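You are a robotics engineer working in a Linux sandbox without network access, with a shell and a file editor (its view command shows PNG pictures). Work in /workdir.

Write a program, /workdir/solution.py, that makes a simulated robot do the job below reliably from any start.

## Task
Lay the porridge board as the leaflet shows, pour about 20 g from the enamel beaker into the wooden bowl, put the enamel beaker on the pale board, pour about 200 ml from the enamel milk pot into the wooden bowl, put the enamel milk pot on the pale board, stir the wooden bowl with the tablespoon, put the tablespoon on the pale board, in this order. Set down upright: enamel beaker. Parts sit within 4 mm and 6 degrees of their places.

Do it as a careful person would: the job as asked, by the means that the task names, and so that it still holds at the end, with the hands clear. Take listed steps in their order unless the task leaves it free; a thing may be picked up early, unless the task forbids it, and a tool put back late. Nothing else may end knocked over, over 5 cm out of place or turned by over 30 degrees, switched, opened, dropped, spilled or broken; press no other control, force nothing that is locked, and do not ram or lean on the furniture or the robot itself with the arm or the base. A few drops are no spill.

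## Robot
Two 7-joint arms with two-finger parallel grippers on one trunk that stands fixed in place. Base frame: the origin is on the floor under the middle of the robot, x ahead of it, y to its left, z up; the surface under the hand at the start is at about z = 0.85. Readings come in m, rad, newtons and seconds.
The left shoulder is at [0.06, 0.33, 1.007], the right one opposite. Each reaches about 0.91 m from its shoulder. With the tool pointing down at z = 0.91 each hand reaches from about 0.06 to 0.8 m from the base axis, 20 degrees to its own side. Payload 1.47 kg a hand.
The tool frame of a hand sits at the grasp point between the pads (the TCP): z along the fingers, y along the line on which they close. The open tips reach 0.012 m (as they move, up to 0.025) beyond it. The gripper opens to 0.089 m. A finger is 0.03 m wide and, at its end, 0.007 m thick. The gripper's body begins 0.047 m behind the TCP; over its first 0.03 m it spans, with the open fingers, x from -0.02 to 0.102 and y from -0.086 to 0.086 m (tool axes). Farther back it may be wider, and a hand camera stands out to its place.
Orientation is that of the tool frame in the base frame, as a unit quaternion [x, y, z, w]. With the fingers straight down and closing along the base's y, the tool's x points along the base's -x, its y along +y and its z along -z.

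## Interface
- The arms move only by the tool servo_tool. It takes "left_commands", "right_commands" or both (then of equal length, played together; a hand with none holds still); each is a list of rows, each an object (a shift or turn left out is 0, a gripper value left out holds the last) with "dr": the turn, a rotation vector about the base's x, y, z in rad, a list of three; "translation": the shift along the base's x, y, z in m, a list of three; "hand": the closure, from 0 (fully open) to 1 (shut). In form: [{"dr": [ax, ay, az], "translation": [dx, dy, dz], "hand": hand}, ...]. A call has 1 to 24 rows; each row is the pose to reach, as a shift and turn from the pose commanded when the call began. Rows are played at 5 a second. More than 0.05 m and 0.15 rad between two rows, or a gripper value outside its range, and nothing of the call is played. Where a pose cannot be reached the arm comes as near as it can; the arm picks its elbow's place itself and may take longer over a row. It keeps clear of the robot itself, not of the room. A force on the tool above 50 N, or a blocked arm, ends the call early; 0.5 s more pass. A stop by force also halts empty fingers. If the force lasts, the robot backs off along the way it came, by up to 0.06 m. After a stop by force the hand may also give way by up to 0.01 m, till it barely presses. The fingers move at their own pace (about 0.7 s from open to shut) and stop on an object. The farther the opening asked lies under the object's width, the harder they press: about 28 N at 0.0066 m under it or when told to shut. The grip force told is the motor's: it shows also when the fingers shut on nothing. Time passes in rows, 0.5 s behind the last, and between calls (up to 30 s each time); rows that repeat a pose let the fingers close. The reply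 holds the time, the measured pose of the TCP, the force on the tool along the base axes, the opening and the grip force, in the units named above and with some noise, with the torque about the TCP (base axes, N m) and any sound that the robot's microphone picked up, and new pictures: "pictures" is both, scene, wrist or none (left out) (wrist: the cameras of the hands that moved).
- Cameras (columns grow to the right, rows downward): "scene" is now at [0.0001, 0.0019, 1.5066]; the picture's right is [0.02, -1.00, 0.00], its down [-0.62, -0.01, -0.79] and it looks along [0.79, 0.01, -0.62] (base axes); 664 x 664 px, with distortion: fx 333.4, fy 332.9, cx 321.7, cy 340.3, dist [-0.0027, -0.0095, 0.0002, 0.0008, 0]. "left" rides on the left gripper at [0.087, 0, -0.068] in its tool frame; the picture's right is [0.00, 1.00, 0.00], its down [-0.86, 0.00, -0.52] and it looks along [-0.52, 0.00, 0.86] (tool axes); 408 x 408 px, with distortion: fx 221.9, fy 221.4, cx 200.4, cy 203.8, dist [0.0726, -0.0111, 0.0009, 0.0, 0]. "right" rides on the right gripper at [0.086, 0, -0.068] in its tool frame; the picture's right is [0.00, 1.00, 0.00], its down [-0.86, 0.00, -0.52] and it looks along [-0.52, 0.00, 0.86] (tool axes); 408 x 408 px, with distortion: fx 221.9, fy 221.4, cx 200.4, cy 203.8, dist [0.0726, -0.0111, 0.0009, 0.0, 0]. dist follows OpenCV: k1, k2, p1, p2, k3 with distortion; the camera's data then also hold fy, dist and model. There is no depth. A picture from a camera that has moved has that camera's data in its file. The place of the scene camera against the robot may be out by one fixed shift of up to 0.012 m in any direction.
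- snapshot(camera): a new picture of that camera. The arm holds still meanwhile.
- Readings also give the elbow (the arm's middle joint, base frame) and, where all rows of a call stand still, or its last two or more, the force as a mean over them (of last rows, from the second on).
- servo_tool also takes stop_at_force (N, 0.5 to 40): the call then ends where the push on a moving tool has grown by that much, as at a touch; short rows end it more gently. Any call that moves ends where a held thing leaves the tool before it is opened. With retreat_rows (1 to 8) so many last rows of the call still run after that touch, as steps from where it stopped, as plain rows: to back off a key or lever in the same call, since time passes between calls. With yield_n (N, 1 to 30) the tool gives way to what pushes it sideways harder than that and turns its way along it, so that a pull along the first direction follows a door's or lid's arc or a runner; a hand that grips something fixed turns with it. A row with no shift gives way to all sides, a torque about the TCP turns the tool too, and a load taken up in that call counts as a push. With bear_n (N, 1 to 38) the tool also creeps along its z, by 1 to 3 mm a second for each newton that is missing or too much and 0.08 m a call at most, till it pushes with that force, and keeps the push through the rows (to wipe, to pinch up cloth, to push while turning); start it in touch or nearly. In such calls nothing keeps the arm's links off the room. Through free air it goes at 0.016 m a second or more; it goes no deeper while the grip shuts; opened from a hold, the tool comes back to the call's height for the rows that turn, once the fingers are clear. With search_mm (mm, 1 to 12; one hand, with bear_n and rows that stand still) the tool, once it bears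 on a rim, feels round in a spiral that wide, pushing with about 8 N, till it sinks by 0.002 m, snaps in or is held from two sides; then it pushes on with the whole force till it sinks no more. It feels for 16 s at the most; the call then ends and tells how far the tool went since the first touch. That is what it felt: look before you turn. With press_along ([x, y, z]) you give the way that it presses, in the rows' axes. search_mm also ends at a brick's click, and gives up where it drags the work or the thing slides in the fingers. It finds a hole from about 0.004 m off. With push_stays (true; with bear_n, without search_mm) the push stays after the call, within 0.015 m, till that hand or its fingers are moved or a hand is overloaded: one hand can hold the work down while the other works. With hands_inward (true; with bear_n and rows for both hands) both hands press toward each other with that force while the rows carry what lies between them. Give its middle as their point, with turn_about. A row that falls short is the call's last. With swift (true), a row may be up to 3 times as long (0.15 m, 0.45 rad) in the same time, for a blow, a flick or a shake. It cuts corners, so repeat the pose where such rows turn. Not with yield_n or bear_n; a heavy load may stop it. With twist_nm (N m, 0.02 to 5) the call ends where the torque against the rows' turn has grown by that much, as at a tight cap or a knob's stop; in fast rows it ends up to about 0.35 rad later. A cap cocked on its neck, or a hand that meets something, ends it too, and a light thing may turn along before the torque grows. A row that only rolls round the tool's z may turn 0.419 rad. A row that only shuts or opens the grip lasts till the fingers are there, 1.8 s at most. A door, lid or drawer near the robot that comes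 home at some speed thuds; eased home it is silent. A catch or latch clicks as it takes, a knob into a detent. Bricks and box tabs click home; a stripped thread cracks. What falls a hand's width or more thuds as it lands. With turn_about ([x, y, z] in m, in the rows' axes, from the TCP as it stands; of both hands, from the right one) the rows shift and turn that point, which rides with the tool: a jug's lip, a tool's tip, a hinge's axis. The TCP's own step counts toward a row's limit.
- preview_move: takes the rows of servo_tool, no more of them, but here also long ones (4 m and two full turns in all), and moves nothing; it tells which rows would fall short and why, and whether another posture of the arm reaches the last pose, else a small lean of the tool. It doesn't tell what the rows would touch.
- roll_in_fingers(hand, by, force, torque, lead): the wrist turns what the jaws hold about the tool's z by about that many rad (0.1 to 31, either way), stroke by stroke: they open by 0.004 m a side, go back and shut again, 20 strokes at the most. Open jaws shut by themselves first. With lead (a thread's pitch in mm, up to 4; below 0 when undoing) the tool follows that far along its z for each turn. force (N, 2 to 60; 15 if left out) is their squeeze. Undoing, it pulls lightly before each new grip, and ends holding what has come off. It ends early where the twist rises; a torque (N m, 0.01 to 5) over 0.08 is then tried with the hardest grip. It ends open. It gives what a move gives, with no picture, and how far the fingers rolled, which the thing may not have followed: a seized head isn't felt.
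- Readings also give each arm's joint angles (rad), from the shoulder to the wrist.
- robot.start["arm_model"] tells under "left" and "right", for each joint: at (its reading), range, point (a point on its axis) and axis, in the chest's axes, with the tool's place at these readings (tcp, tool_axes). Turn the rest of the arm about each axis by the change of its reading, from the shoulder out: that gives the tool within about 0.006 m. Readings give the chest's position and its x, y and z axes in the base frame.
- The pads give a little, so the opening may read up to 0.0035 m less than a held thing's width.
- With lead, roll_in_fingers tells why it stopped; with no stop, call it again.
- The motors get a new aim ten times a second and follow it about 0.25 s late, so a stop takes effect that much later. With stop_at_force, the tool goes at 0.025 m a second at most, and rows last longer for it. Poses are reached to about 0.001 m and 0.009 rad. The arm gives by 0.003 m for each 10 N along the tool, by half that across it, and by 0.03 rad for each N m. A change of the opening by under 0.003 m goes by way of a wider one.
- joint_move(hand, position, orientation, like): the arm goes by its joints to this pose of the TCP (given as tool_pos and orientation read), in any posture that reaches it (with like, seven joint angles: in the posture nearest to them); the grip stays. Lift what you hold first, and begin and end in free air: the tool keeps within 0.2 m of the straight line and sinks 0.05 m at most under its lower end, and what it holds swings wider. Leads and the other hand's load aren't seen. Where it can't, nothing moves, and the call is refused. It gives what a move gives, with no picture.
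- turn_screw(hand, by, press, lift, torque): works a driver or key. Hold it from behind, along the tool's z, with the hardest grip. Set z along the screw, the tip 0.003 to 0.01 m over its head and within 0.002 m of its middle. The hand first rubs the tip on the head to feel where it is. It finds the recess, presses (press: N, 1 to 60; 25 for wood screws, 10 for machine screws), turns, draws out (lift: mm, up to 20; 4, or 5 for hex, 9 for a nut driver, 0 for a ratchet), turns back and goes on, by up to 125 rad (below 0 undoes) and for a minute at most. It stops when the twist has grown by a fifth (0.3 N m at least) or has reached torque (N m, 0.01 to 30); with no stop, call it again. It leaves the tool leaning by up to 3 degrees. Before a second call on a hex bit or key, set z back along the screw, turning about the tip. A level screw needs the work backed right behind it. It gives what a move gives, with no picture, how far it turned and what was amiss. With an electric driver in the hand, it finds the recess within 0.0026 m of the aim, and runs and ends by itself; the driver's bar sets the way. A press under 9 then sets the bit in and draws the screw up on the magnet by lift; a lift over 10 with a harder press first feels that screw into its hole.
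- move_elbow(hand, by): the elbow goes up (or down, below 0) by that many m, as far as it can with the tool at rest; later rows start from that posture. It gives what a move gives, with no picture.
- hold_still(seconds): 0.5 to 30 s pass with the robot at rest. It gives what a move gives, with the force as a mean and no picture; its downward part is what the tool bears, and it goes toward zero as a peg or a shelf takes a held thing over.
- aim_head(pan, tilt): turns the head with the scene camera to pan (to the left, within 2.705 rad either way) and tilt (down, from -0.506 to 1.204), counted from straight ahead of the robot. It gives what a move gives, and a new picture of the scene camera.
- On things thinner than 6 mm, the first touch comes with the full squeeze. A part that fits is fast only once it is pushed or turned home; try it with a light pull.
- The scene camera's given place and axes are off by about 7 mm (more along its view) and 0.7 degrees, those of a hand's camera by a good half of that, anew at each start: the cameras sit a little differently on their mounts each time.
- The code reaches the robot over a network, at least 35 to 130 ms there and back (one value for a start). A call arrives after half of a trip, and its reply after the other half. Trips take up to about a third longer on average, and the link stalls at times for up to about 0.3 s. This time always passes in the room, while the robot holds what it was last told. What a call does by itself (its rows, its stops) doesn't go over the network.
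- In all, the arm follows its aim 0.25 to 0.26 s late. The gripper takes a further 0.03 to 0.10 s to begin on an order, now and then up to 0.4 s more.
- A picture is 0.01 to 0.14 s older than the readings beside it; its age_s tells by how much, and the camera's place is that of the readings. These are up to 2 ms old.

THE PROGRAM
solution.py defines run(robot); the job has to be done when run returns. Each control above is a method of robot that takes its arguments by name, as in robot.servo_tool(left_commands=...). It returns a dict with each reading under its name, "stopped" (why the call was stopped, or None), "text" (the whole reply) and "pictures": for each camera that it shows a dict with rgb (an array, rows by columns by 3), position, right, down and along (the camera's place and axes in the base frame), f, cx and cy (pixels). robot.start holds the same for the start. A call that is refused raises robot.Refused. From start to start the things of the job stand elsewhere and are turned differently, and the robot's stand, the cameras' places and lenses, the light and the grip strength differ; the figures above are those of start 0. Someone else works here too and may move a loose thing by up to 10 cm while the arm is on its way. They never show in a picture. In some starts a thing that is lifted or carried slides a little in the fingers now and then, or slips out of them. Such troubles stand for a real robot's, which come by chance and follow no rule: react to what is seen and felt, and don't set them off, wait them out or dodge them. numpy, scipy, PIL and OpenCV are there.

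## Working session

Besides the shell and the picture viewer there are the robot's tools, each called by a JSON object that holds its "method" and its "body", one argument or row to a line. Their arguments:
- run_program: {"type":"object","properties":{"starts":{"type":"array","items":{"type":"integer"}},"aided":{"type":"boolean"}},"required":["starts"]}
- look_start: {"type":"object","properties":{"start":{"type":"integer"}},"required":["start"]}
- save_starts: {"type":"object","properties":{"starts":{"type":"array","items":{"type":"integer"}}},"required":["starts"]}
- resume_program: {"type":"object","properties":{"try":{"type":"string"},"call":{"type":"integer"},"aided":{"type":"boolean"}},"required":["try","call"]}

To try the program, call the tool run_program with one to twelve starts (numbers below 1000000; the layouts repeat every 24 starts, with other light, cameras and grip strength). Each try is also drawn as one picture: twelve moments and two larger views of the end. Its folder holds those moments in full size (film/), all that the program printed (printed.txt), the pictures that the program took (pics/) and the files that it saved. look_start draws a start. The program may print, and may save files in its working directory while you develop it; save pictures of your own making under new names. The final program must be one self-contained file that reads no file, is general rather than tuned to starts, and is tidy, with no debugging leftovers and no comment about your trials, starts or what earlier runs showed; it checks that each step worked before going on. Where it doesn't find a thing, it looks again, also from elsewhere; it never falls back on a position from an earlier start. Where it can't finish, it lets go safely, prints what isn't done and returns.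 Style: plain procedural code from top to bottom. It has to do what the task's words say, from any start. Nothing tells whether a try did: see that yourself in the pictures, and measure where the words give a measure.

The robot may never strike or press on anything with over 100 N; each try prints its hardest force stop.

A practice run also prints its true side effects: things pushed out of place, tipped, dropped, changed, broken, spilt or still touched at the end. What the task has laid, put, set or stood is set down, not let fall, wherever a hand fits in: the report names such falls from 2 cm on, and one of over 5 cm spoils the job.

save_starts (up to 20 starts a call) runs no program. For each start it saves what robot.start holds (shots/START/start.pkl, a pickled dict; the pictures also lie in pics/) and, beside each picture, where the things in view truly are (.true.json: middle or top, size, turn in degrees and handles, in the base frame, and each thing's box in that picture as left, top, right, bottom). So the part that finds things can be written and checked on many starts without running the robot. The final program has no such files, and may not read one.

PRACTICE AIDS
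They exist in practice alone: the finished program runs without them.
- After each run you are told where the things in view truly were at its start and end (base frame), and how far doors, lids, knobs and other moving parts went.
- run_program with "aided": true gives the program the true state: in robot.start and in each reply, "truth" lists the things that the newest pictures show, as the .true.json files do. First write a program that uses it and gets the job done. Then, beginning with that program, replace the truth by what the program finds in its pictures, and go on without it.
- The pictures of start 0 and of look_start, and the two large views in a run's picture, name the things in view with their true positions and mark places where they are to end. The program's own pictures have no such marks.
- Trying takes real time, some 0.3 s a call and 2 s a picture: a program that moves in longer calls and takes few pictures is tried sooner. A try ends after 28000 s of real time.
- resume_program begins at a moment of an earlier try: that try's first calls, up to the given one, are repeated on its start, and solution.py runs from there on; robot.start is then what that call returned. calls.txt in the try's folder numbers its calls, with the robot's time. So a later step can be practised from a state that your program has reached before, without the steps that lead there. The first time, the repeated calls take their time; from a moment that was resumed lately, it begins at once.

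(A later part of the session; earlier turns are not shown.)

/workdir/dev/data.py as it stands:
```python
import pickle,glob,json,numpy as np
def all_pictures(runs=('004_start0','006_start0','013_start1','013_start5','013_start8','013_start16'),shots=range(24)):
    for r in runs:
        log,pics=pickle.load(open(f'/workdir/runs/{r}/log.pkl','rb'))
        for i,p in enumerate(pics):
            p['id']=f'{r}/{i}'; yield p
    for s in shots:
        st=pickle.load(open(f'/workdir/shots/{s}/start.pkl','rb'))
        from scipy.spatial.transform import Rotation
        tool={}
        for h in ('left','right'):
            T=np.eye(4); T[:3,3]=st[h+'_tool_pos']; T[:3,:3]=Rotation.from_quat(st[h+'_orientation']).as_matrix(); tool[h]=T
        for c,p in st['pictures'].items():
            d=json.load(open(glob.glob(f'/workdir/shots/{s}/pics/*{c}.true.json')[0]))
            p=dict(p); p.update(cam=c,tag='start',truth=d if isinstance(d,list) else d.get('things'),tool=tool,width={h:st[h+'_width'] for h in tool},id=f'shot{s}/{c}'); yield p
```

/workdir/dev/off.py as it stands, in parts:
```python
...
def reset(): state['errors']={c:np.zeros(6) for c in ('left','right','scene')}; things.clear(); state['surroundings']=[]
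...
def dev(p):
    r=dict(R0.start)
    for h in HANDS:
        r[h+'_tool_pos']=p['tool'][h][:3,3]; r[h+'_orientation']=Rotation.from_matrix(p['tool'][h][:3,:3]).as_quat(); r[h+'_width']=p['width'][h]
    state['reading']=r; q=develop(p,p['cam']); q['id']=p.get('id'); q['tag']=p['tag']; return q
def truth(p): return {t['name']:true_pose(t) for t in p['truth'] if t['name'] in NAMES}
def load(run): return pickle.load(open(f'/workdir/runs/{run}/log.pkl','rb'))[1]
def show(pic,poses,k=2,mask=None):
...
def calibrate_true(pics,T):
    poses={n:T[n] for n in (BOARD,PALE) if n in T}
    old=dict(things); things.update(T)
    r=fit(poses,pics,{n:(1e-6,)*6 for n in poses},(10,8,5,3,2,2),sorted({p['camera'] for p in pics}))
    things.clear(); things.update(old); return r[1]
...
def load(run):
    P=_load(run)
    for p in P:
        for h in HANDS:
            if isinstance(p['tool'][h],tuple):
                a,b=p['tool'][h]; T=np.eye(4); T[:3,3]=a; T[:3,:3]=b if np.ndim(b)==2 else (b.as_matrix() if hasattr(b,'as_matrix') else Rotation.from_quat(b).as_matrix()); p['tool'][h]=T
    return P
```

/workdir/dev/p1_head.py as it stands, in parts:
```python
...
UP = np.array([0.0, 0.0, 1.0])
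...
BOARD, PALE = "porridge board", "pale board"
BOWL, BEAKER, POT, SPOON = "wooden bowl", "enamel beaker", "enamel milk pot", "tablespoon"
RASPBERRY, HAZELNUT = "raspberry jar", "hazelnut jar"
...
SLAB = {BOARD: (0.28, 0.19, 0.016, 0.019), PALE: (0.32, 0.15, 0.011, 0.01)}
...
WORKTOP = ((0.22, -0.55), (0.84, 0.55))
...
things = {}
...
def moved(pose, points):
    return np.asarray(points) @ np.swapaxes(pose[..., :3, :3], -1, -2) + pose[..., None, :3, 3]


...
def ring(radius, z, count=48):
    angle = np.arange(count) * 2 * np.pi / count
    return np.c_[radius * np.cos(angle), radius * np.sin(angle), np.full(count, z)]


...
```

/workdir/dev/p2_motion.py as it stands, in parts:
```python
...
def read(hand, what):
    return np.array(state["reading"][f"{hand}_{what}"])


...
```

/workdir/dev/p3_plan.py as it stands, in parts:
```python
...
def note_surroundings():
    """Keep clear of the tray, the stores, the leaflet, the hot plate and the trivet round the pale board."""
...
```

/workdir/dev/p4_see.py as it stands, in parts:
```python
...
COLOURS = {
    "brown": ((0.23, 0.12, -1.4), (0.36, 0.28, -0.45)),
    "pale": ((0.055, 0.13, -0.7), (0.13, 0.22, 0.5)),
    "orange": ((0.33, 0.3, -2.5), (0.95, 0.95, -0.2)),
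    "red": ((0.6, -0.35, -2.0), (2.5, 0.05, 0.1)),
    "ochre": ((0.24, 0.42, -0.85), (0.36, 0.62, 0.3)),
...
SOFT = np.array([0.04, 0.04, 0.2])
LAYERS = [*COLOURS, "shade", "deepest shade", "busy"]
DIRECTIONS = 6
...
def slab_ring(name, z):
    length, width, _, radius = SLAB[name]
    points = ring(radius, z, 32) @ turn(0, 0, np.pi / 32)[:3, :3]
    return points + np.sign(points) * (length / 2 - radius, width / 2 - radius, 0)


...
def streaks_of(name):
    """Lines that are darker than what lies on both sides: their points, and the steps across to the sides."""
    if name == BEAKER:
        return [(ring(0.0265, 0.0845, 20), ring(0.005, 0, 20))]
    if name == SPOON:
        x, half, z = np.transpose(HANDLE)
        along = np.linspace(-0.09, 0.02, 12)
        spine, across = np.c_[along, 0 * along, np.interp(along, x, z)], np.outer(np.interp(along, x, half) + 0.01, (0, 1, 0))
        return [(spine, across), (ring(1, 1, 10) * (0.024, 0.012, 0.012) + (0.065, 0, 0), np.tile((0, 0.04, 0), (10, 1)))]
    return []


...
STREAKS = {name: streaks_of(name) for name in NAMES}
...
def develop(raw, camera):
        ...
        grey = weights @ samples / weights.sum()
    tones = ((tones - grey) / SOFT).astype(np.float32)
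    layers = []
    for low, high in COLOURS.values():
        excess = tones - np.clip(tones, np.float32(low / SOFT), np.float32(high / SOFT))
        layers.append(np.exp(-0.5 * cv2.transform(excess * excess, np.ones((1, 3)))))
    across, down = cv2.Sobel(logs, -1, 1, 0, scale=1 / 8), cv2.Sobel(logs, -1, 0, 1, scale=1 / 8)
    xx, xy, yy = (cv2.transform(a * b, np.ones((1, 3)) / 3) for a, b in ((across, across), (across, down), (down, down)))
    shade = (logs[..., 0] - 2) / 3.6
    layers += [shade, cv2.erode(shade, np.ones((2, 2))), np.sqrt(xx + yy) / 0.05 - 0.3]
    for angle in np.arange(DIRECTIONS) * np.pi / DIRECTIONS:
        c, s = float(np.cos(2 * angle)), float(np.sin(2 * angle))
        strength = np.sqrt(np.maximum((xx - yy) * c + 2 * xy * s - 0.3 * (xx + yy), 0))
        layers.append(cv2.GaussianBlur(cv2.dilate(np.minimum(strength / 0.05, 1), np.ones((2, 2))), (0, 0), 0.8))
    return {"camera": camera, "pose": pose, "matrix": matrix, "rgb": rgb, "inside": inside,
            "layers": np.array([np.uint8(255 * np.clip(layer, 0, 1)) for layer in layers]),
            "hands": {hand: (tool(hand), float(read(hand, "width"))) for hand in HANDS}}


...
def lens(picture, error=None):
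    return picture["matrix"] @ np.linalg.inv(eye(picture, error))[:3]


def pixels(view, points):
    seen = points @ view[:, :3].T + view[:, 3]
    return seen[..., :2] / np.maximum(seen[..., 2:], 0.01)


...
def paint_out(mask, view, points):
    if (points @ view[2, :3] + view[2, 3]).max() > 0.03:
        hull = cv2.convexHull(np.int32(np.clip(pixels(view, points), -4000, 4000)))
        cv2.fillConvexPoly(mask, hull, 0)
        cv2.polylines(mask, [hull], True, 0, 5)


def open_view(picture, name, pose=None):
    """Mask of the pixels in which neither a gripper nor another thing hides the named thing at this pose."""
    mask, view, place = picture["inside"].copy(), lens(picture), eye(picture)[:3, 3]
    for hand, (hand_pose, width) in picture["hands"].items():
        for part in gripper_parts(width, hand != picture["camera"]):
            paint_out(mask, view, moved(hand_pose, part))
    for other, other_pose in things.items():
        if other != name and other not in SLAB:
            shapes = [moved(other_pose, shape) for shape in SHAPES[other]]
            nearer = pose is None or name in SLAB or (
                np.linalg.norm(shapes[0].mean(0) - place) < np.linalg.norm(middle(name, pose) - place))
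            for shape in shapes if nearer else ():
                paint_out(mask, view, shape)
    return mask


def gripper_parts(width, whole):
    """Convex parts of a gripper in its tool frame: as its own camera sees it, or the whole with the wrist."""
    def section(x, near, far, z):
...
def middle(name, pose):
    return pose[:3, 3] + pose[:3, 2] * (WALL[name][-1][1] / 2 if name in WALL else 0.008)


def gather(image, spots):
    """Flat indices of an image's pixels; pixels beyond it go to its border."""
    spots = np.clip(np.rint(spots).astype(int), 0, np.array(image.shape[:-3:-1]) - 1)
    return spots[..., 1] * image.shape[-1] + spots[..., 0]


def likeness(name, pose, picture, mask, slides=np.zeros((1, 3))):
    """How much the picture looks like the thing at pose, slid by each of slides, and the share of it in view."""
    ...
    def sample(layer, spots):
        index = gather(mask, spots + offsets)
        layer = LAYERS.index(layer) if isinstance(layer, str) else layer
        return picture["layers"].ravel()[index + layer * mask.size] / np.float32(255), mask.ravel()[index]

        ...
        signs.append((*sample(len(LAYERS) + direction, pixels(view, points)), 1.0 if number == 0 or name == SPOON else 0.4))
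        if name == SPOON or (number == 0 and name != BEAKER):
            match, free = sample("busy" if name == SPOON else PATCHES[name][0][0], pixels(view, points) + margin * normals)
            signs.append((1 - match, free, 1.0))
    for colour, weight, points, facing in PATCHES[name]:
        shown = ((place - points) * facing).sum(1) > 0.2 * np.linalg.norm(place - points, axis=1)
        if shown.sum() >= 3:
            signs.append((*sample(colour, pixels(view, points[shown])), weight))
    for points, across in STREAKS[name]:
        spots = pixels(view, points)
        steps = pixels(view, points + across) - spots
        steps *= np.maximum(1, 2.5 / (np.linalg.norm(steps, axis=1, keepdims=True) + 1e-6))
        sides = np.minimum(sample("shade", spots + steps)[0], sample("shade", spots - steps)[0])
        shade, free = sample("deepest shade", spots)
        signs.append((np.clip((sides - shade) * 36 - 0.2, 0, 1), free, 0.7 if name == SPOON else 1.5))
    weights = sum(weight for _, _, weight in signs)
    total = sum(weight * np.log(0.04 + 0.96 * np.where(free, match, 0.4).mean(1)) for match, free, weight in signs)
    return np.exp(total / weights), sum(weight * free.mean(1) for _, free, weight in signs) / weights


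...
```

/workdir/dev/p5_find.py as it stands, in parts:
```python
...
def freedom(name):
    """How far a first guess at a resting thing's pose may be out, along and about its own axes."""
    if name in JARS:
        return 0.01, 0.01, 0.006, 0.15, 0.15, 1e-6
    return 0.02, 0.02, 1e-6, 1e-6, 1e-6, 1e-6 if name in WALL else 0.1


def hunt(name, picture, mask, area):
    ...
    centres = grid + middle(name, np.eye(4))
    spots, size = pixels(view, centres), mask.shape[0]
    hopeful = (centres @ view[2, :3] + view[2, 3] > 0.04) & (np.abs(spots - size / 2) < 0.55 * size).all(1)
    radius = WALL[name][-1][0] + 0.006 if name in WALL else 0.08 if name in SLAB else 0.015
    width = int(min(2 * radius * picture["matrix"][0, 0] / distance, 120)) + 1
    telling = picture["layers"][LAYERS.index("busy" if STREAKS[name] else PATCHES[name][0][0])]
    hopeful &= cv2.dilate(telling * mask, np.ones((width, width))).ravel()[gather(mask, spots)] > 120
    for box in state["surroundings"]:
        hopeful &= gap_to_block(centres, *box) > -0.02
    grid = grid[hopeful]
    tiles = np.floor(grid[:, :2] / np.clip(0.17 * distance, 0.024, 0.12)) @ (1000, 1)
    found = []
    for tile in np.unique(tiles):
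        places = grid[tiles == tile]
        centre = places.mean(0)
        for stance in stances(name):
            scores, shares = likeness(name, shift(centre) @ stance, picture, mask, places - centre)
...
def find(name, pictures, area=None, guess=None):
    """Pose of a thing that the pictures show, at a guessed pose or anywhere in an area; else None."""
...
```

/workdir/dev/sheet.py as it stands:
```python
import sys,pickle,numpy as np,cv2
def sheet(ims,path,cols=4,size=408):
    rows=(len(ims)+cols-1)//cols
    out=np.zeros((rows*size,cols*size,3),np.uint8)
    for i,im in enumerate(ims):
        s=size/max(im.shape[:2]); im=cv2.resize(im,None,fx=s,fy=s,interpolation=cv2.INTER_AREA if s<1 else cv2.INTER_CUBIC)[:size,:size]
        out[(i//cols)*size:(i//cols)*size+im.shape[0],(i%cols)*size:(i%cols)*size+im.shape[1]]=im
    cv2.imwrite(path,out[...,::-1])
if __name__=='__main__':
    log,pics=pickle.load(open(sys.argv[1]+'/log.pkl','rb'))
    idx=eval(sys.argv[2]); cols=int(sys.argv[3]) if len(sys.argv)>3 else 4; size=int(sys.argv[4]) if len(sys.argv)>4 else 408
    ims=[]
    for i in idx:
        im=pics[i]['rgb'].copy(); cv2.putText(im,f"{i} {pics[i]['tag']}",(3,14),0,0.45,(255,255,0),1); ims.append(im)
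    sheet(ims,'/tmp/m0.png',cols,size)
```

```bash
cd /workdir && sed -i 's/^    weights = sum(weight for _, _, weight in signs)$/    debug_signs(signs)\n    weights = sum(weight for _, _, weight in signs)/' dev/p4_see.py && cat >> dev/dbg.py <<'E'
SIGNS = []
def debug_signs(signs): SIGNS[:] = signs
E
cat > /tmp/t13.py <<'E'
exec(open('/workdir/dev/off.py').read())
from collections import defaultdict
S=defaultdict(list)
def collect(pics,T):
    things.update(T)
    for pic in pics:
        for n in T:
            m=open_view(pic,n,T[n])
            if (lens(pic)@np.append(middle(n,T[n]),1))[2]<0.05: continue
            sc,sh=likeness(n,T[n],pic,m)
            if sh[0]<0.8: continue
            S[n,pic['camera']=='scene',len(SIGNS)].append([sc[0]]+[np.mean(a[f>0]) if f.any() else np.nan for a,f,w in SIGNS])
for p in all_pictures(runs=(),shots=[s for s in range(24) if s not in (1,5,8,13,7,16)]):
    if p['cam']!='scene': continue
    reset(); pic=dev(p); T=truth(p); calibrate_true([pic],T); collect([pic],T)
for r in ('013_start1','013_start5','013_start8','004_start0'):
    reset(); P=load(r); T=truth(P[0]); pics=[dev(p) for p in P]; calibrate_true(pics,T)
    T.pop({'1':HAZELNUT,'5':RASPBERRY,'8':HAZELNUT,'0':0}[r[-1]],0); collect(pics[1:],T)
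for k in sorted(S):
    a=np.array(S[k]); print(k,len(a),' | '.join('%.2f %.2f'%tuple(np.nanpercentile(a[:,c],[10,50])) for c in range(a.shape[1])))
E
python3 /tmp/t13.py
```

```text
('enamel beaker', False, 3) 7 0.56 0.69 | 0.94 1.00 | 0.94 0.99 | 0.32 0.47
('enamel beaker', False, 4) 5 0.69 0.73 | 0.80 0.87 | 0.95 0.99 | 0.99 1.00 | 0.46 0.50
('enamel beaker', True, 4) 12 0.51 0.61 | 0.76 0.82 | 0.87 0.92 | 0.97 1.00 | 0.25 0.35
('enamel milk pot', False, 4) 4 0.57 0.90 | 0.52 0.96 | 0.74 0.98 | 0.52 0.96 | 0.48 0.80
('enamel milk pot', False, 5) 2 0.41 0.43 | 0.27 0.30 | 0.72 0.74 | 0.34 0.34 | 0.34 0.35 | 0.31 0.39
('enamel milk pot', True, 5) 16 0.82 0.86 | 0.89 0.93 | 0.94 0.98 | 0.95 0.98 | 0.63 0.70 | 0.84 0.93
('hazelnut jar', False, 4) 1 0.96 0.96 | 0.90 0.90 | 1.00 1.00 | 0.90 0.90 | 1.00 1.00
('hazelnut jar', False, 6) 13 0.85 0.91 | 0.78 0.88 | 0.93 1.00 | 0.76 0.87 | 0.82 0.94 | 0.91 0.95 | 0.56 0.86
('hazelnut jar', True, 6) 15 0.85 0.90 | 0.84 0.89 | 1.00 1.00 | 0.78 0.82 | 0.76 0.86 | 0.96 0.99 | 0.56 0.82
('pale board', False, 3) 6 0.89 0.93 | 0.95 0.96 | 1.00 1.00 | 0.99 1.00
('pale board', True, 3) 3 0.84 0.84 | 0.79 0.79 | 0.96 0.96 | 1.00 1.00
('porridge board', False, 7) 38 0.93 0.97 | 0.95 0.97 | 1.00 1.00 | 0.99 0.99 | 0.99 0.99 | 0.96 1.00 | 1.00 1.00 | 1.00 1.00
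('porridge board', True, 7) 18 0.97 0.99 | 0.95 0.98 | 1.00 1.00 | 0.94 0.97 | 0.95 0.98 | 0.93 0.98 | 1.00 1.00 | 1.00 1.00
('raspberry jar', False, 4) 3 0.99 0.99 | 0.97 0.98 | 1.00 1.00 | 0.98 0.98 | 1.00 1.00
('raspberry jar', False, 5) 1 0.98 0.98 | 0.96 0.96 | 1.00 1.00 | 0.97 0.97 | 0.98 0.98 | 1.00 1.00
('raspberry jar', False, 6) 7 0.87 0.94 | 0.91 0.95 | 1.00 1.00 | 0.91 0.96 | 0.78 0.98 | 0.92 0.94 | 0.67 0.97
('raspberry jar', True, 6) 11 0.82 0.91 | 0.87 0.91 | 1.00 1.00 | 0.79 0.85 | 0.95 1.00 | 0.87 0.93 | 0.52 0.93
('tablespoon', False, 6) 12 0.56 0.74 | 0.64 0.79 | 0.67 0.82 | 0.67 0.75 | 0.74 0.92 | 0.35 0.81 | 0.20 0.52
('tablespoon', True, 6) 18 0.58 0.74 | 0.72 0.85 | 0.49 0.54 | 0.75 0.81 | 0.68 0.74 | 0.50 0.85 | 0.32 0.88
('wooden bowl', False, 3) 8 0.91 0.97 | 0.92 0.97 | 0.99 1.00 | 0.88 0.98
('wooden bowl', True, 3) 18 0.85 0.87 | 0.93 0.96 | 0.83 0.93 | 0.80 0.82
```

```bash
cd /workdir && cat > /tmp/t14.py <<'E'
exec(open('/workdir/dev/off.py').read())
from collections import defaultdict
S=defaultdict(list)
def collect(pics,T):
    things.update(T)
    for pic in pics:
        n=BEAKER; m=open_view(pic,n,T[n])
        if (lens(pic)@np.append(middle(n,T[n]),1))[2]<0.05: continue
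        if likeness(n,T[n],pic,m)[1][0]<0.9: continue
        pose=fit({n:T[n]},[pic],{n:freedom(n)})[0][n]
        L=np.log(np.maximum(pic['rgb'],0)+8); v=lens(pic)@pose
        pts,ac=STREAKS[n][0]; sp=pixels(v,pts); st=pixels(v,pts+ac)-sp; st*=np.maximum(1,2.5/np.linalg.norm(st,axis=1,keepdims=True))
        for nm,im in (('R',L[...,0]),('RB',L[...,0]-L[...,2]),('2RB',L[...,0]-0.7*L[...,2])):
            g=lambda im,s: im.ravel()[gather(m,s)]
            for e in (2,3):
                d=np.minimum(g(im,sp+st),g(im,sp-st))-g(cv2.erode(im,np.ones((e,e))),sp)
                d2=(g(im,sp+st)+g(im,sp-st))/2-g(cv2.erode(im,np.ones((e,e))),sp)
                off=np.array([25,30]); d0=np.minimum(g(im,sp+st+off),g(im,sp-st+off))-g(cv2.erode(im,np.ones((e,e))),sp+off)
                S[pic['camera']=='scene',nm,e].append(np.r_[np.percentile(d,[10,30,50,80]),np.percentile(d2,[10,30,50]),np.percentile(d0,[50,90])])
for p in all_pictures(runs=(),shots=[s for s in range(24) if s not in (1,5,8,13,7,16)]):
    if p['cam']!='scene': continue
    reset(); pic=dev(p); T=truth(p); calibrate_true([pic],T); collect([pic],T)
for r in ('013_start1','013_start5','013_start8','004_start0'):
    reset(); P=load(r); T=truth(P[0]); pics=[dev(p) for p in P]; calibrate_true(pics,T)
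    collect(pics[1:],T)
for k in sorted(S):
    a=np.array(S[k]); print(k,len(a),np.round(np.median(a,0),2),np.round(a.min(0),2))
E
python3 /tmp/t14.py
```

```text
(False, '2RB', 2) 12 [-0.07  0.13  0.3   0.5   0.01  0.19  0.39 -0.01  0.01] [-0.19 -0.03  0.12  0.18 -0.11  0.03  0.19 -0.02 -0.  ]
(False, '2RB', 3) 12 [ 0.12  0.26  0.41  0.52  0.18  0.32  0.46 -0.    0.04] [-0.07  0.06  0.16  0.21  0.02  0.19  0.21 -0.02  0.  ]
(False, 'R', 2) 12 [-0.71 -0.44  0.05  0.38 -0.33  0.08  0.35 -0.03  0.09] [-1.18 -0.73 -0.38  0.22 -0.59 -0.26 -0.05 -0.06 -0.01]
(False, 'R', 3) 12 [-0.58 -0.2   0.22  0.51 -0.05  0.32  0.44 -0.01  0.14] [-0.89 -0.54 -0.22  0.23 -0.26 -0.08  0.19 -0.04 -0.  ]
(False, 'RB', 2) 12 [ 0.05  0.15  0.33  0.45  0.12  0.21  0.43 -0.01  0.  ] [-0.06  0.05  0.09  0.12  0.02  0.09  0.11 -0.01  0.  ]
(False, 'RB', 3) 12 [ 0.16  0.28  0.4   0.46  0.22  0.38  0.49 -0.    0.01] [-0.02  0.09  0.1   0.13  0.09  0.11  0.12 -0.01  0.  ]
(True, '2RB', 2) 10 [ 0.01  0.04  0.05  0.08  0.06  0.09  0.11 -0.    0.01] [-0.11 -0.03 -0.    0.05 -0.01  0.01  0.05 -0.01  0.  ]
(True, '2RB', 3) 10 [ 0.04  0.06  0.08  0.1   0.09  0.11  0.13 -0.    0.02] [-0.02  0.    0.02  0.06  0.05  0.07  0.08 -0.01  0.  ]
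(True, 'R', 2) 10 [-0.15 -0.02  0.03  0.11  0.12  0.2   0.24 -0.01  0.02] [-0.55 -0.25 -0.1   0.02 -0.17 -0.04  0.08 -0.04  0.  ]
(True, 'R', 3) 10 [-0.01  0.05  0.09  0.14  0.2   0.24  0.32  0.    0.05] [-0.21 -0.08 -0.02  0.08  0.06  0.14  0.18 -0.01  0.02]
(True, 'RB', 2) 10 [ 0.01  0.02  0.04  0.06  0.04  0.05  0.06 -0.    0.01] [-0.    0.    0.01  0.02  0.02  0.03  0.03 -0.03  0.  ]
(True, 'RB', 3) 10 [0.02 0.03 0.04 0.07 0.04 0.05 0.07 0.   0.01] [ 0.    0.02  0.02  0.03  0.03  0.03  0.03 -0.01  0.  ]
```

```bash
cd /workdir && python3 - <<'E'
s=open('dev/p4_see.py').read()
s=s.replace('LAYERS = [*COLOURS, "shade", "deepest shade", "busy"]','LAYERS = [*COLOURS, "light", "least light", "warmth", "least warmth", "busy"]')
s=s.replace('''    shade = (logs[..., 0] - 2) / 3.6
    layers += [shade, cv2.erode(shade, np.ones((2, 2))), np.sqrt(xx + yy) / 0.05 - 0.3]
''','''    for layer in ((logs[..., 0] - 2) / 3.6, (logs[..., 0] - logs[..., 2] + 0.4) / 0.9):
        layers += [layer, cv2.erode(layer, np.ones((3, 3)))]
    layers.append(np.sqrt(xx + yy) / 0.05 - 0.3)
''')
s=s.replace('''    """Lines that are darker than what lies on both sides: their points, and the steps across to the sides."""''','''    """Lines with less light or warmth than what lies on both sides: their points, and the steps to the sides."""''')
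s=s.replace('return [(ring(0.0265, 0.0845, 20), ring(0.005, 0, 20))]','return [("warmth", 2, ring(0.0265, 0.0845, 20), ring(0.005, 0, 20))]')
s=s.replace('''        return [(spine, across), (ring(1, 1, 10) * (0.024, 0.012, 0.012) + (0.065, 0, 0), np.tile((0, 0.04, 0), (10, 1)))]''','''        hollow = ring(1, 1, 10) * (0.024, 0.012, 0.012) + (0.065, 0, 0)
        return [("light", 0.7, spine, across), ("light", 0.7, hollow, np.tile((0, 0.04, 0), (10, 1)))]''')
s=s.replace('for points, across in STREAKS[name]:','for layer, weight, points, across in STREAKS[name]:')
s=s.replace('''        sides = np.minimum(sample("shade", spots + steps)[0], sample("shade", spots - steps)[0])
        shade, free = sample("deepest shade", spots)
        signs.append((np.clip((sides - shade) * 36 - 0.2, 0, 1), free, 0.7 if name == SPOON else 1.5))''','''        sides = np.minimum(sample(layer, spots + steps)[0], sample(layer, spots - steps)[0])
        least, free = sample("least " + layer, spots)
        signs.append((np.clip((sides - least) * 40 - 0.35, 0, 1), free, weight))''')
s=s.replace('''            for shape in shapes if nearer else ():
                paint_out(mask, view, shape)
''','''            for shape in shapes if nearer else ():
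                paint_out(mask, view, shape)
        elif name == SPOON and other in SLAB:
            edge = moved(other_pose, slab_ring(other, 0.004))
            for side in zip(edge, np.roll(edge, 1, 0)):
                paint_out(mask, view, np.r_[side, np.add(side, 0.012 * UP)])
''')
open('dev/p4_see.py','w').write(s)
E
python3 /tmp/t9.py 1
```

```text
013_start1/0  | wood 0.86/0.58   3 | milk 0.84/0.53   2 -150 | rasp 0.93/0.58   1  0 | haze 0.86/0.56   5 15 | beak 0.74/0.46   3 | tabl 0.79/0.76   4   -1
013_start5/0  | wood 0.80/0.51  17 | milk 0.80/0.53   2   -2 | rasp 0.72/0.58   3 86 | haze 0.84/0.00   2  8 | beak 0.81/0.41   2 | tabl 0.68/0.67 295   98!!
013_start8/0  | wood 0.85/0.00   2 | milk 0.87/0.53   1   -1 | rasp 0.95/0.58  16  0 | haze 0.58/0.00   2 90 | beak 0.93/0.49   1 | tabl 0.77/0.69 375 -110!!
13_start16/0  | pale 0.90 ? | wood 0.83/0.71   3 | milk 0.74/0.54   3    1 | rasp 0.90/0.59   2  0 | haze 0.90/0.65   2  0 | beak 0.86/0.45   1 | tabl 0.83/0.00 342 -179!!
shot0/scene  | wood 0.83/0.67   4 | milk 0.85/0.53   1    0 | rasp 0.92/0.00   2  0 | haze 0.87/0.62   2  0 | beak 0.86/0.46   3 | tabl 0.77/0.74 294   91!!
shot1/scene  | wood 0.86/0.56   3 | milk 0.82/0.53   1 -150 | rasp 0.93/0.63   1  0 | haze 0.82/0.61   8 19 | beak 0.79/0.45   2 | tabl 0.79/0.79   5   -2
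shot2/scene  | wood 0.91/0.49   2 | milk 0.85/0.51   1   -0 | rasp 0.79/0.73   4 27 | haze 0.90/0.00   1  0 | beak 0.77/0.37   2 | tabl 0.80/0.76   3   -1
shot3/scene  | wood 0.88/0.55   2 | milk 0.86/0.50   2   -1 | rasp 0.84/0.54   4 27 | haze 0.84/0.73   0  7 | beak 0.72/0.47   1 | tabl 0.76/0.74   1   -1
shot4/scene  | wood 0.86/0.54   1 | milk 0.85/0.52   1  178 | rasp 0.95/0.00   0  0 | haze 0.90/0.57   1  9 | beak 0.84/0.38   0 | tabl 0.81/0.76 325  -87!!
shot5/scene  | wood 0.83/0.49  16 | milk 0.78/0.54   1    1 | rasp 0.70/0.54   2 87 | haze 0.87/0.00   2  7 | beak 0.81/0.40   2 | tabl 0.63/0.62 849  108!!
shot6/scene  | wood 0.85/0.67   2 | milk 0.64/0.50   2   -2 | rasp 0.80/0.71   8 29 | haze 0.76/0.57   3  0 | beak 0.94/0.43   1 | tabl 0.75/0.72 394  -86!!
shot7/scene  | wood 0.90/0.60   3 | milk 0.86/0.50   2 -180 | rasp 0.86/0.57   1  8 | haze 0.89/0.75   0  0 | beak 0.79/0.48   2 | tabl 0.83/0.62   7    2
shot8/scene  | wood 0.85/0.72   2 | milk 0.77/0.52   1 -100 | rasp 0.91/0.57  16  0 | haze 0.59/0.54   2 79 | beak 0.45/0.35 267!! | tabl 0.75/0.75 359 -112!!
shot9/scene  | wood 0.88/0.61   3 | milk 0.73/0.52   1   -1 | rasp 0.79/0.62  18  7 | haze 0.77/0.65   2  9 | beak 0.89/0.44   2 | tabl 0.80/0.76   1   -2
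shot10/scene  | wood 0.84/0.51   3 | milk 0.70/0.53   2   -1 | rasp 0.56/0.49 443 91!! | haze 0.89/0.63   0  0 | beak 0.72/0.48   1 | tabl 0.72/0.69 391   81!!
shot11/scene  | wood 0.89/0.64   3 | milk 0.86/0.53   1 -173 | rasp 0.72/0.64   2 13 | haze 0.76/0.57   1  0 | beak 0.84/0.50   2 | tabl 0.73/0.67 412   97!!
shot12/scene  | wood 0.87/0.51   3 | milk 0.86/0.50   4   -0 | rasp 0.95/0.58   1  0 | haze 0.97/0.94  41 53!! | beak 0.76/0.31   1 | tabl 0.82/0.72   6   -0
shot13/scene  | wood 0.85/0.74   4 | milk 0.86/0.55   1   -0 | rasp 0.93/0.59   1  0 | haze 0.85/0.60   5 17 | beak 0.74/0.43   1 | tabl 0.75/0.00 340  -84!!
shot14/scene  | wood 0.85/0.00   5 | milk 0.84/0.53   1   -2 | rasp 0.93/0.71   1  0 | haze 0.91/0.70   0  0 | beak 0.59/0.49   1 | tabl 0.82/0.82 278   86!!
shot15/scene  | wood 0.83/0.49   1 | milk 0.90/0.53   1   10 | rasp 0.93/0.64   1  0 | haze 0.92/0.60   1  0 | beak 0.65/0.39   2 | tabl 0.82/0.77 346  -94!!
shot16/scene  | pale 0.77 ? | wood 0.73/0.55   3 | milk 0.76/0.51   3    1 | rasp 0.91/0.62   2  0 | haze 0.88/0.61   2  0 | beak 0.85/0.54   1 | tabl 0.81/0.75 349 -177!!
shot17/scene  | wood 0.75/0.56  20 | milk 0.84/0.52   1 -175 | rasp 0.60/0.51   5 29 | haze 0.65/0.54   1  0 | beak 0.80/0.39   2 | tabl 0.74/0.73 296   92!!
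shot18/scene  | wood 0.85/0.63   1 | milk 0.83/0.50   1    3 | rasp 0.86/0.69   1 12 | haze 0.92/0.61   1  9 | beak 0.64/0.43   3 | tabl 0.79/0.73   0    1
shot19/scene  | wood 0.87/0.70   2 | milk 0.86/0.53   1    1 | rasp 0.85/0.00   2 17 | haze 0.91/0.00   1  0 | beak 0.84/0.43   2 | tabl 0.84/0.79   3   -1
shot20/scene  | wood 0.79/0.00  15 | milk 0.83/0.53   2    1 | rasp 0.68/0.66   2 20 | haze 0.54/0.50   1  0 | beak 0.45/0.39 362!! | tabl 0.71/0.69 354  -83!!
shot21/scene  | wood 0.84/0.47   4 | milk 0.82/0.53   2    0 | rasp 0.52/0.47 487 91!! | haze 0.69/0.65   2  0 | beak 0.81/0.52   1 | tabl 0.84/0.74   4   -0
shot22/scene  | wood 0.79/0.54  13 | milk 0.84/0.53   1   19 | rasp 0.69/0.52   2  7 | haze 0.62/0.00   9 55 | beak 0.55/0.45   2 | tabl 0.77/0.68   1    0
shot23/scene  | wood 0.86/0.62   2 | milk 0.77/0.52   1   -0 | rasp 0.88/0.65   1  0 | haze 0.86/0.00   1  0 | beak 0.73/0.47   3 | tabl 0.75/0.71 287  101!!
{'wooden bowl': 5.36394190788269, 'enamel milk pot': 8.073398351669312, 'raspberry jar': 16.290982246398926, 'hazelnut jar': 24.03394603729248, 'enamel beaker': 11.439836025238037, 'tablespoon': 245.61782813072205, 'pale board': 2.1250107288360596}
```

```bash
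cd /workdir && cat > /tmp/t15.py <<'E'
exec(open('/workdir/dev/off.py').read())
def debug(*a): pass
ims=[]
for p in all_pictures(runs=(),shots=(0,14,16,17)):
    if p['cam']!='scene': continue
    reset(); pic=dev(p); T=truth(p); calibrate_true([pic],T); things.update(T); things.pop(SPOON)
    if PALE not in T: things[PALE]=find(PALE,[pic],WORKTOP)
    note_surroundings()
    pose=find(SPOON,[pic],WORKTOP); m=open_view(pic,SPOON)
    for q in (pose,T[SPOON]):
        print(likeness(SPOON,q,pic,m),[round(float(np.where(f,a,.4).mean()),2) for a,f,w in SIGNS])
    ims.append(show(pic,{SPOON:pose},3,m)[750:1500,400:1700])
cv2.imwrite('/tmp/m0.png',cv2.resize(np.vstack([np.hstack(ims[:2]),np.hstack(ims[2:])]),None,fx=.65,fy=.65,interpolation=cv2.INTER_AREA)[...,::-1])
E
python3 /tmp/t15.py
```

```text
(array([0.7841], dtype=float32), array([0.9934])) [0.78, 0.76, 0.94, 0.46, 0.96, 1.0]
(array([0.7442], dtype=float32), array([1.])) [0.67, 0.47, 0.85, 0.82, 1.0, 0.8]
(array([0.8327], dtype=float32), array([0.9868])) [0.62, 0.9, 0.87, 0.82, 0.85, 0.99]
(array([0.728], dtype=float32), array([1.])) [0.76, 0.51, 0.68, 0.72, 0.92, 0.89]
(array([0.8204], dtype=float32), array([1.])) [0.77, 0.63, 0.97, 0.7, 1.0, 1.0]
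(array([0.5674], dtype=float32), array([0.7894])) [0.64, 0.32, 0.88, 0.77, 0.92, 0.16]
(array([0.7477], dtype=float32), array([1.])) [0.89, 0.53, 0.92, 0.52, 0.79, 1.0]
(array([0.5848], dtype=float32), array([0.8321])) [0.66, 0.61, 0.75, 0.66, 0.55, 0.22]
```

View /tmp/m0.png

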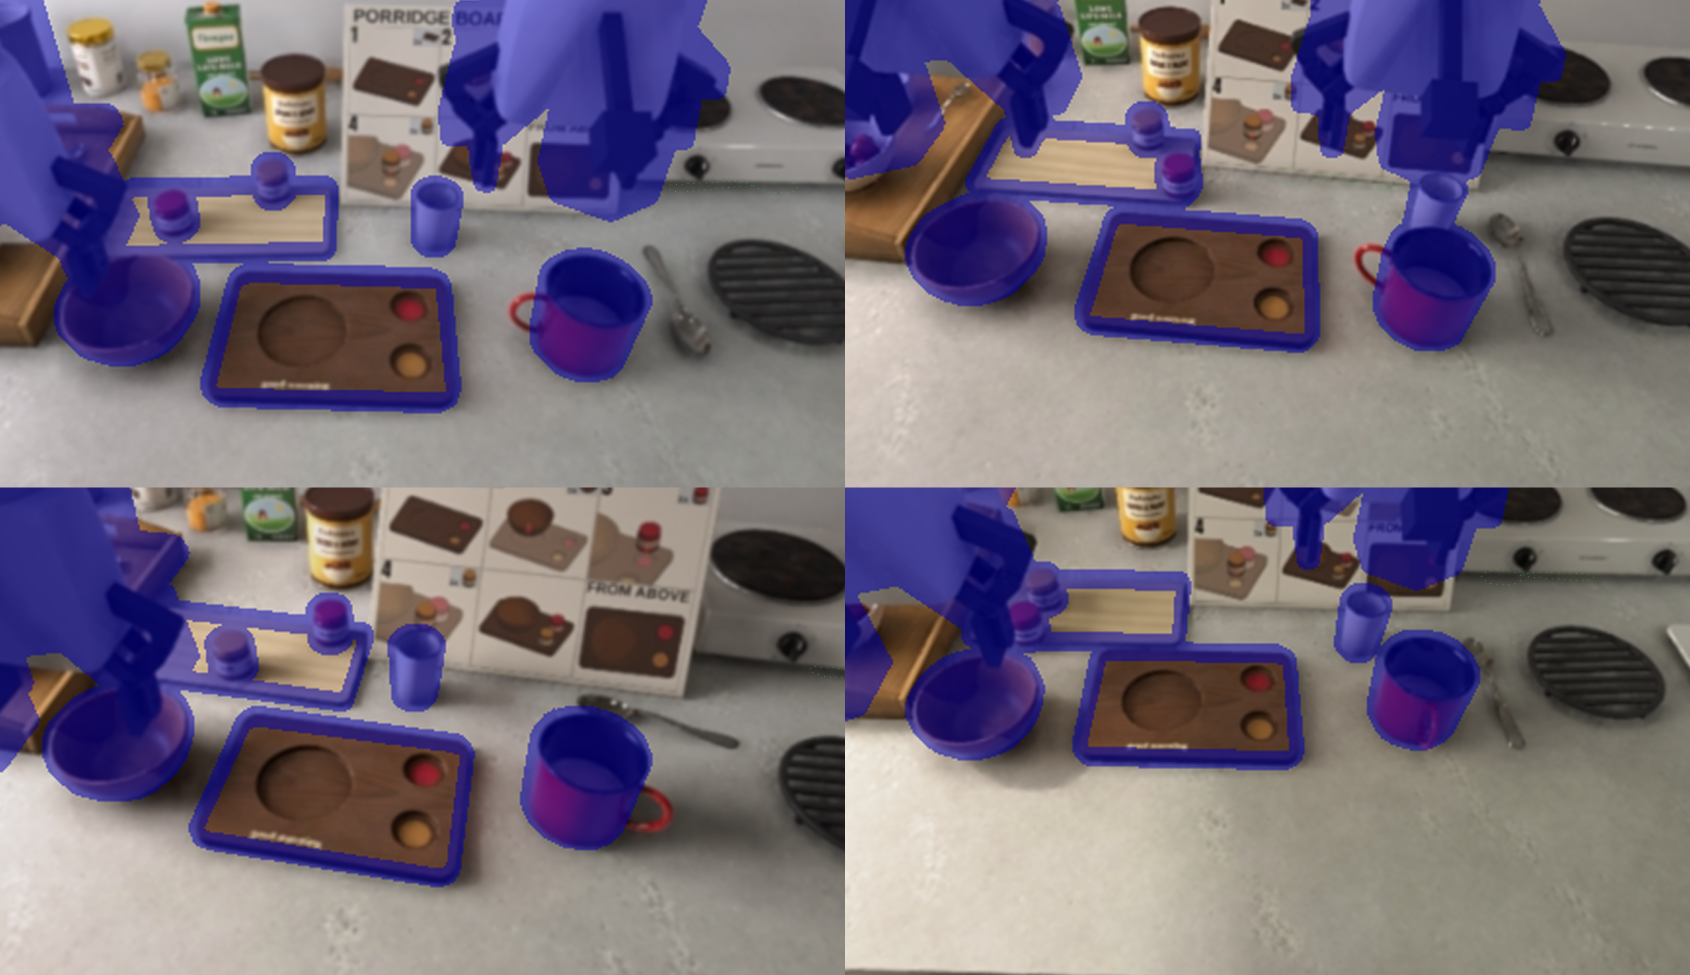

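```bash
cd /workdir && sed -i 's/gap_to_block(centres, \*box) > -0.02/gap_to_block(centres, *box) > 0.005/' dev/p5_find.py && cat > /tmp/t15.py <<'E'
exec(open('/workdir/dev/off.py').read())
ims=[]
for p in all_pictures(runs=(),shots=(5,17,20,22)):
    if p['cam']!='scene': continue
    reset(); pic=dev(p); T=truth(p); calibrate_true([pic],T); things.update({n:T[n] for n in SLAB})
    note_surroundings()
    pose=find(BOWL,[pic],WORKTOP); m=open_view(pic,BOWL); print(pose[:3,3],T[BOWL][:3,3])
    for q in (pose,T[BOWL]):
        print(likeness(BOWL,q,pic,m),[round(float(np.where(f,a,.4).mean()),2) for a,f,w in SIGNS])
        u,v=(pixels(lens(pic),middle(BOWL,T[BOWL]))*5).astype(int)
        ims.append(show(pic,{BOWL:q},5)[v-250:v+250,u-250:u+250])
sheet(ims,'/tmp/m0.png',4,420)
E
python3 /tmp/t15.py
```

```text
[0|1]    rated wooden bowl 0.83 [0.5281 0.2581 0.8815] 0 0
[0|1]    rated wooden bowl 0.47 [0.5379 0.345  0.8815] 0 0
[0|1]    rated wooden bowl 0.45 [0.5958 0.2863 0.8815] 0 0
[0.5281 0.2581 0.85  ] [0.514  0.251  0.8505]
(array([0.8432], dtype=float32), array([1.])) [0.84, 0.99, 0.77]
(array([0.8956], dtype=float32), array([1.])) [0.96, 1.0, 0.81]
[0|2]    rated wooden bowl 0.75 [0.5062 0.329  0.8815] 0 0
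[0|2]    rated wooden bowl 0.73 [0.5043 0.3348 0.8815] 0 0
[0|2]    rated wooden bowl 0.56 [0.4688 0.1093 0.8975] 0 0
[0.5062 0.329  0.85  ] [0.488  0.321  0.8505]
(array([0.7626], dtype=float32), array([0.8876])) [0.77, 0.64, 0.81]
(array([0.8177], dtype=float32), array([0.9023])) [0.9, 0.79, 0.78]
[0|3]    rated wooden bowl 0.79 [0.518  0.312  0.8815] 0 0
[0|3]    rated wooden bowl 0.66 [0.5151 0.3411 0.8815] 0 0
[0|3]    rated wooden bowl 0.78 [0.4946 0.3078 0.8815] 0 0
[0.518 0.312 0.85 ] [0.505  0.304  0.8505]
(array([0.8047], dtype=float32), array([1.])) [0.8, 0.93, 0.74]
(array([0.8784], dtype=float32), array([1.])) [0.96, 0.93, 0.81]
[0|4]    rated wooden bowl 0.79 [0.4819 0.2489 0.8815] 0 0
[0|4]    rated wooden bowl 0.5 [ 0.4835 -0.0423  0.8975] 0 0
[0|4]    rated wooden bowl 0.47 [ 0.4575 -0.0518  0.8975] 0 0
[0.4819 0.2489 0.85  ] [0.47   0.243  0.8505]
(array([0.7979], dtype=float32), array([1.])) [0.68, 0.95, 0.77]
(array([0.8981], dtype=float32), array([1.])) [0.89, 1.0, 0.85]
```

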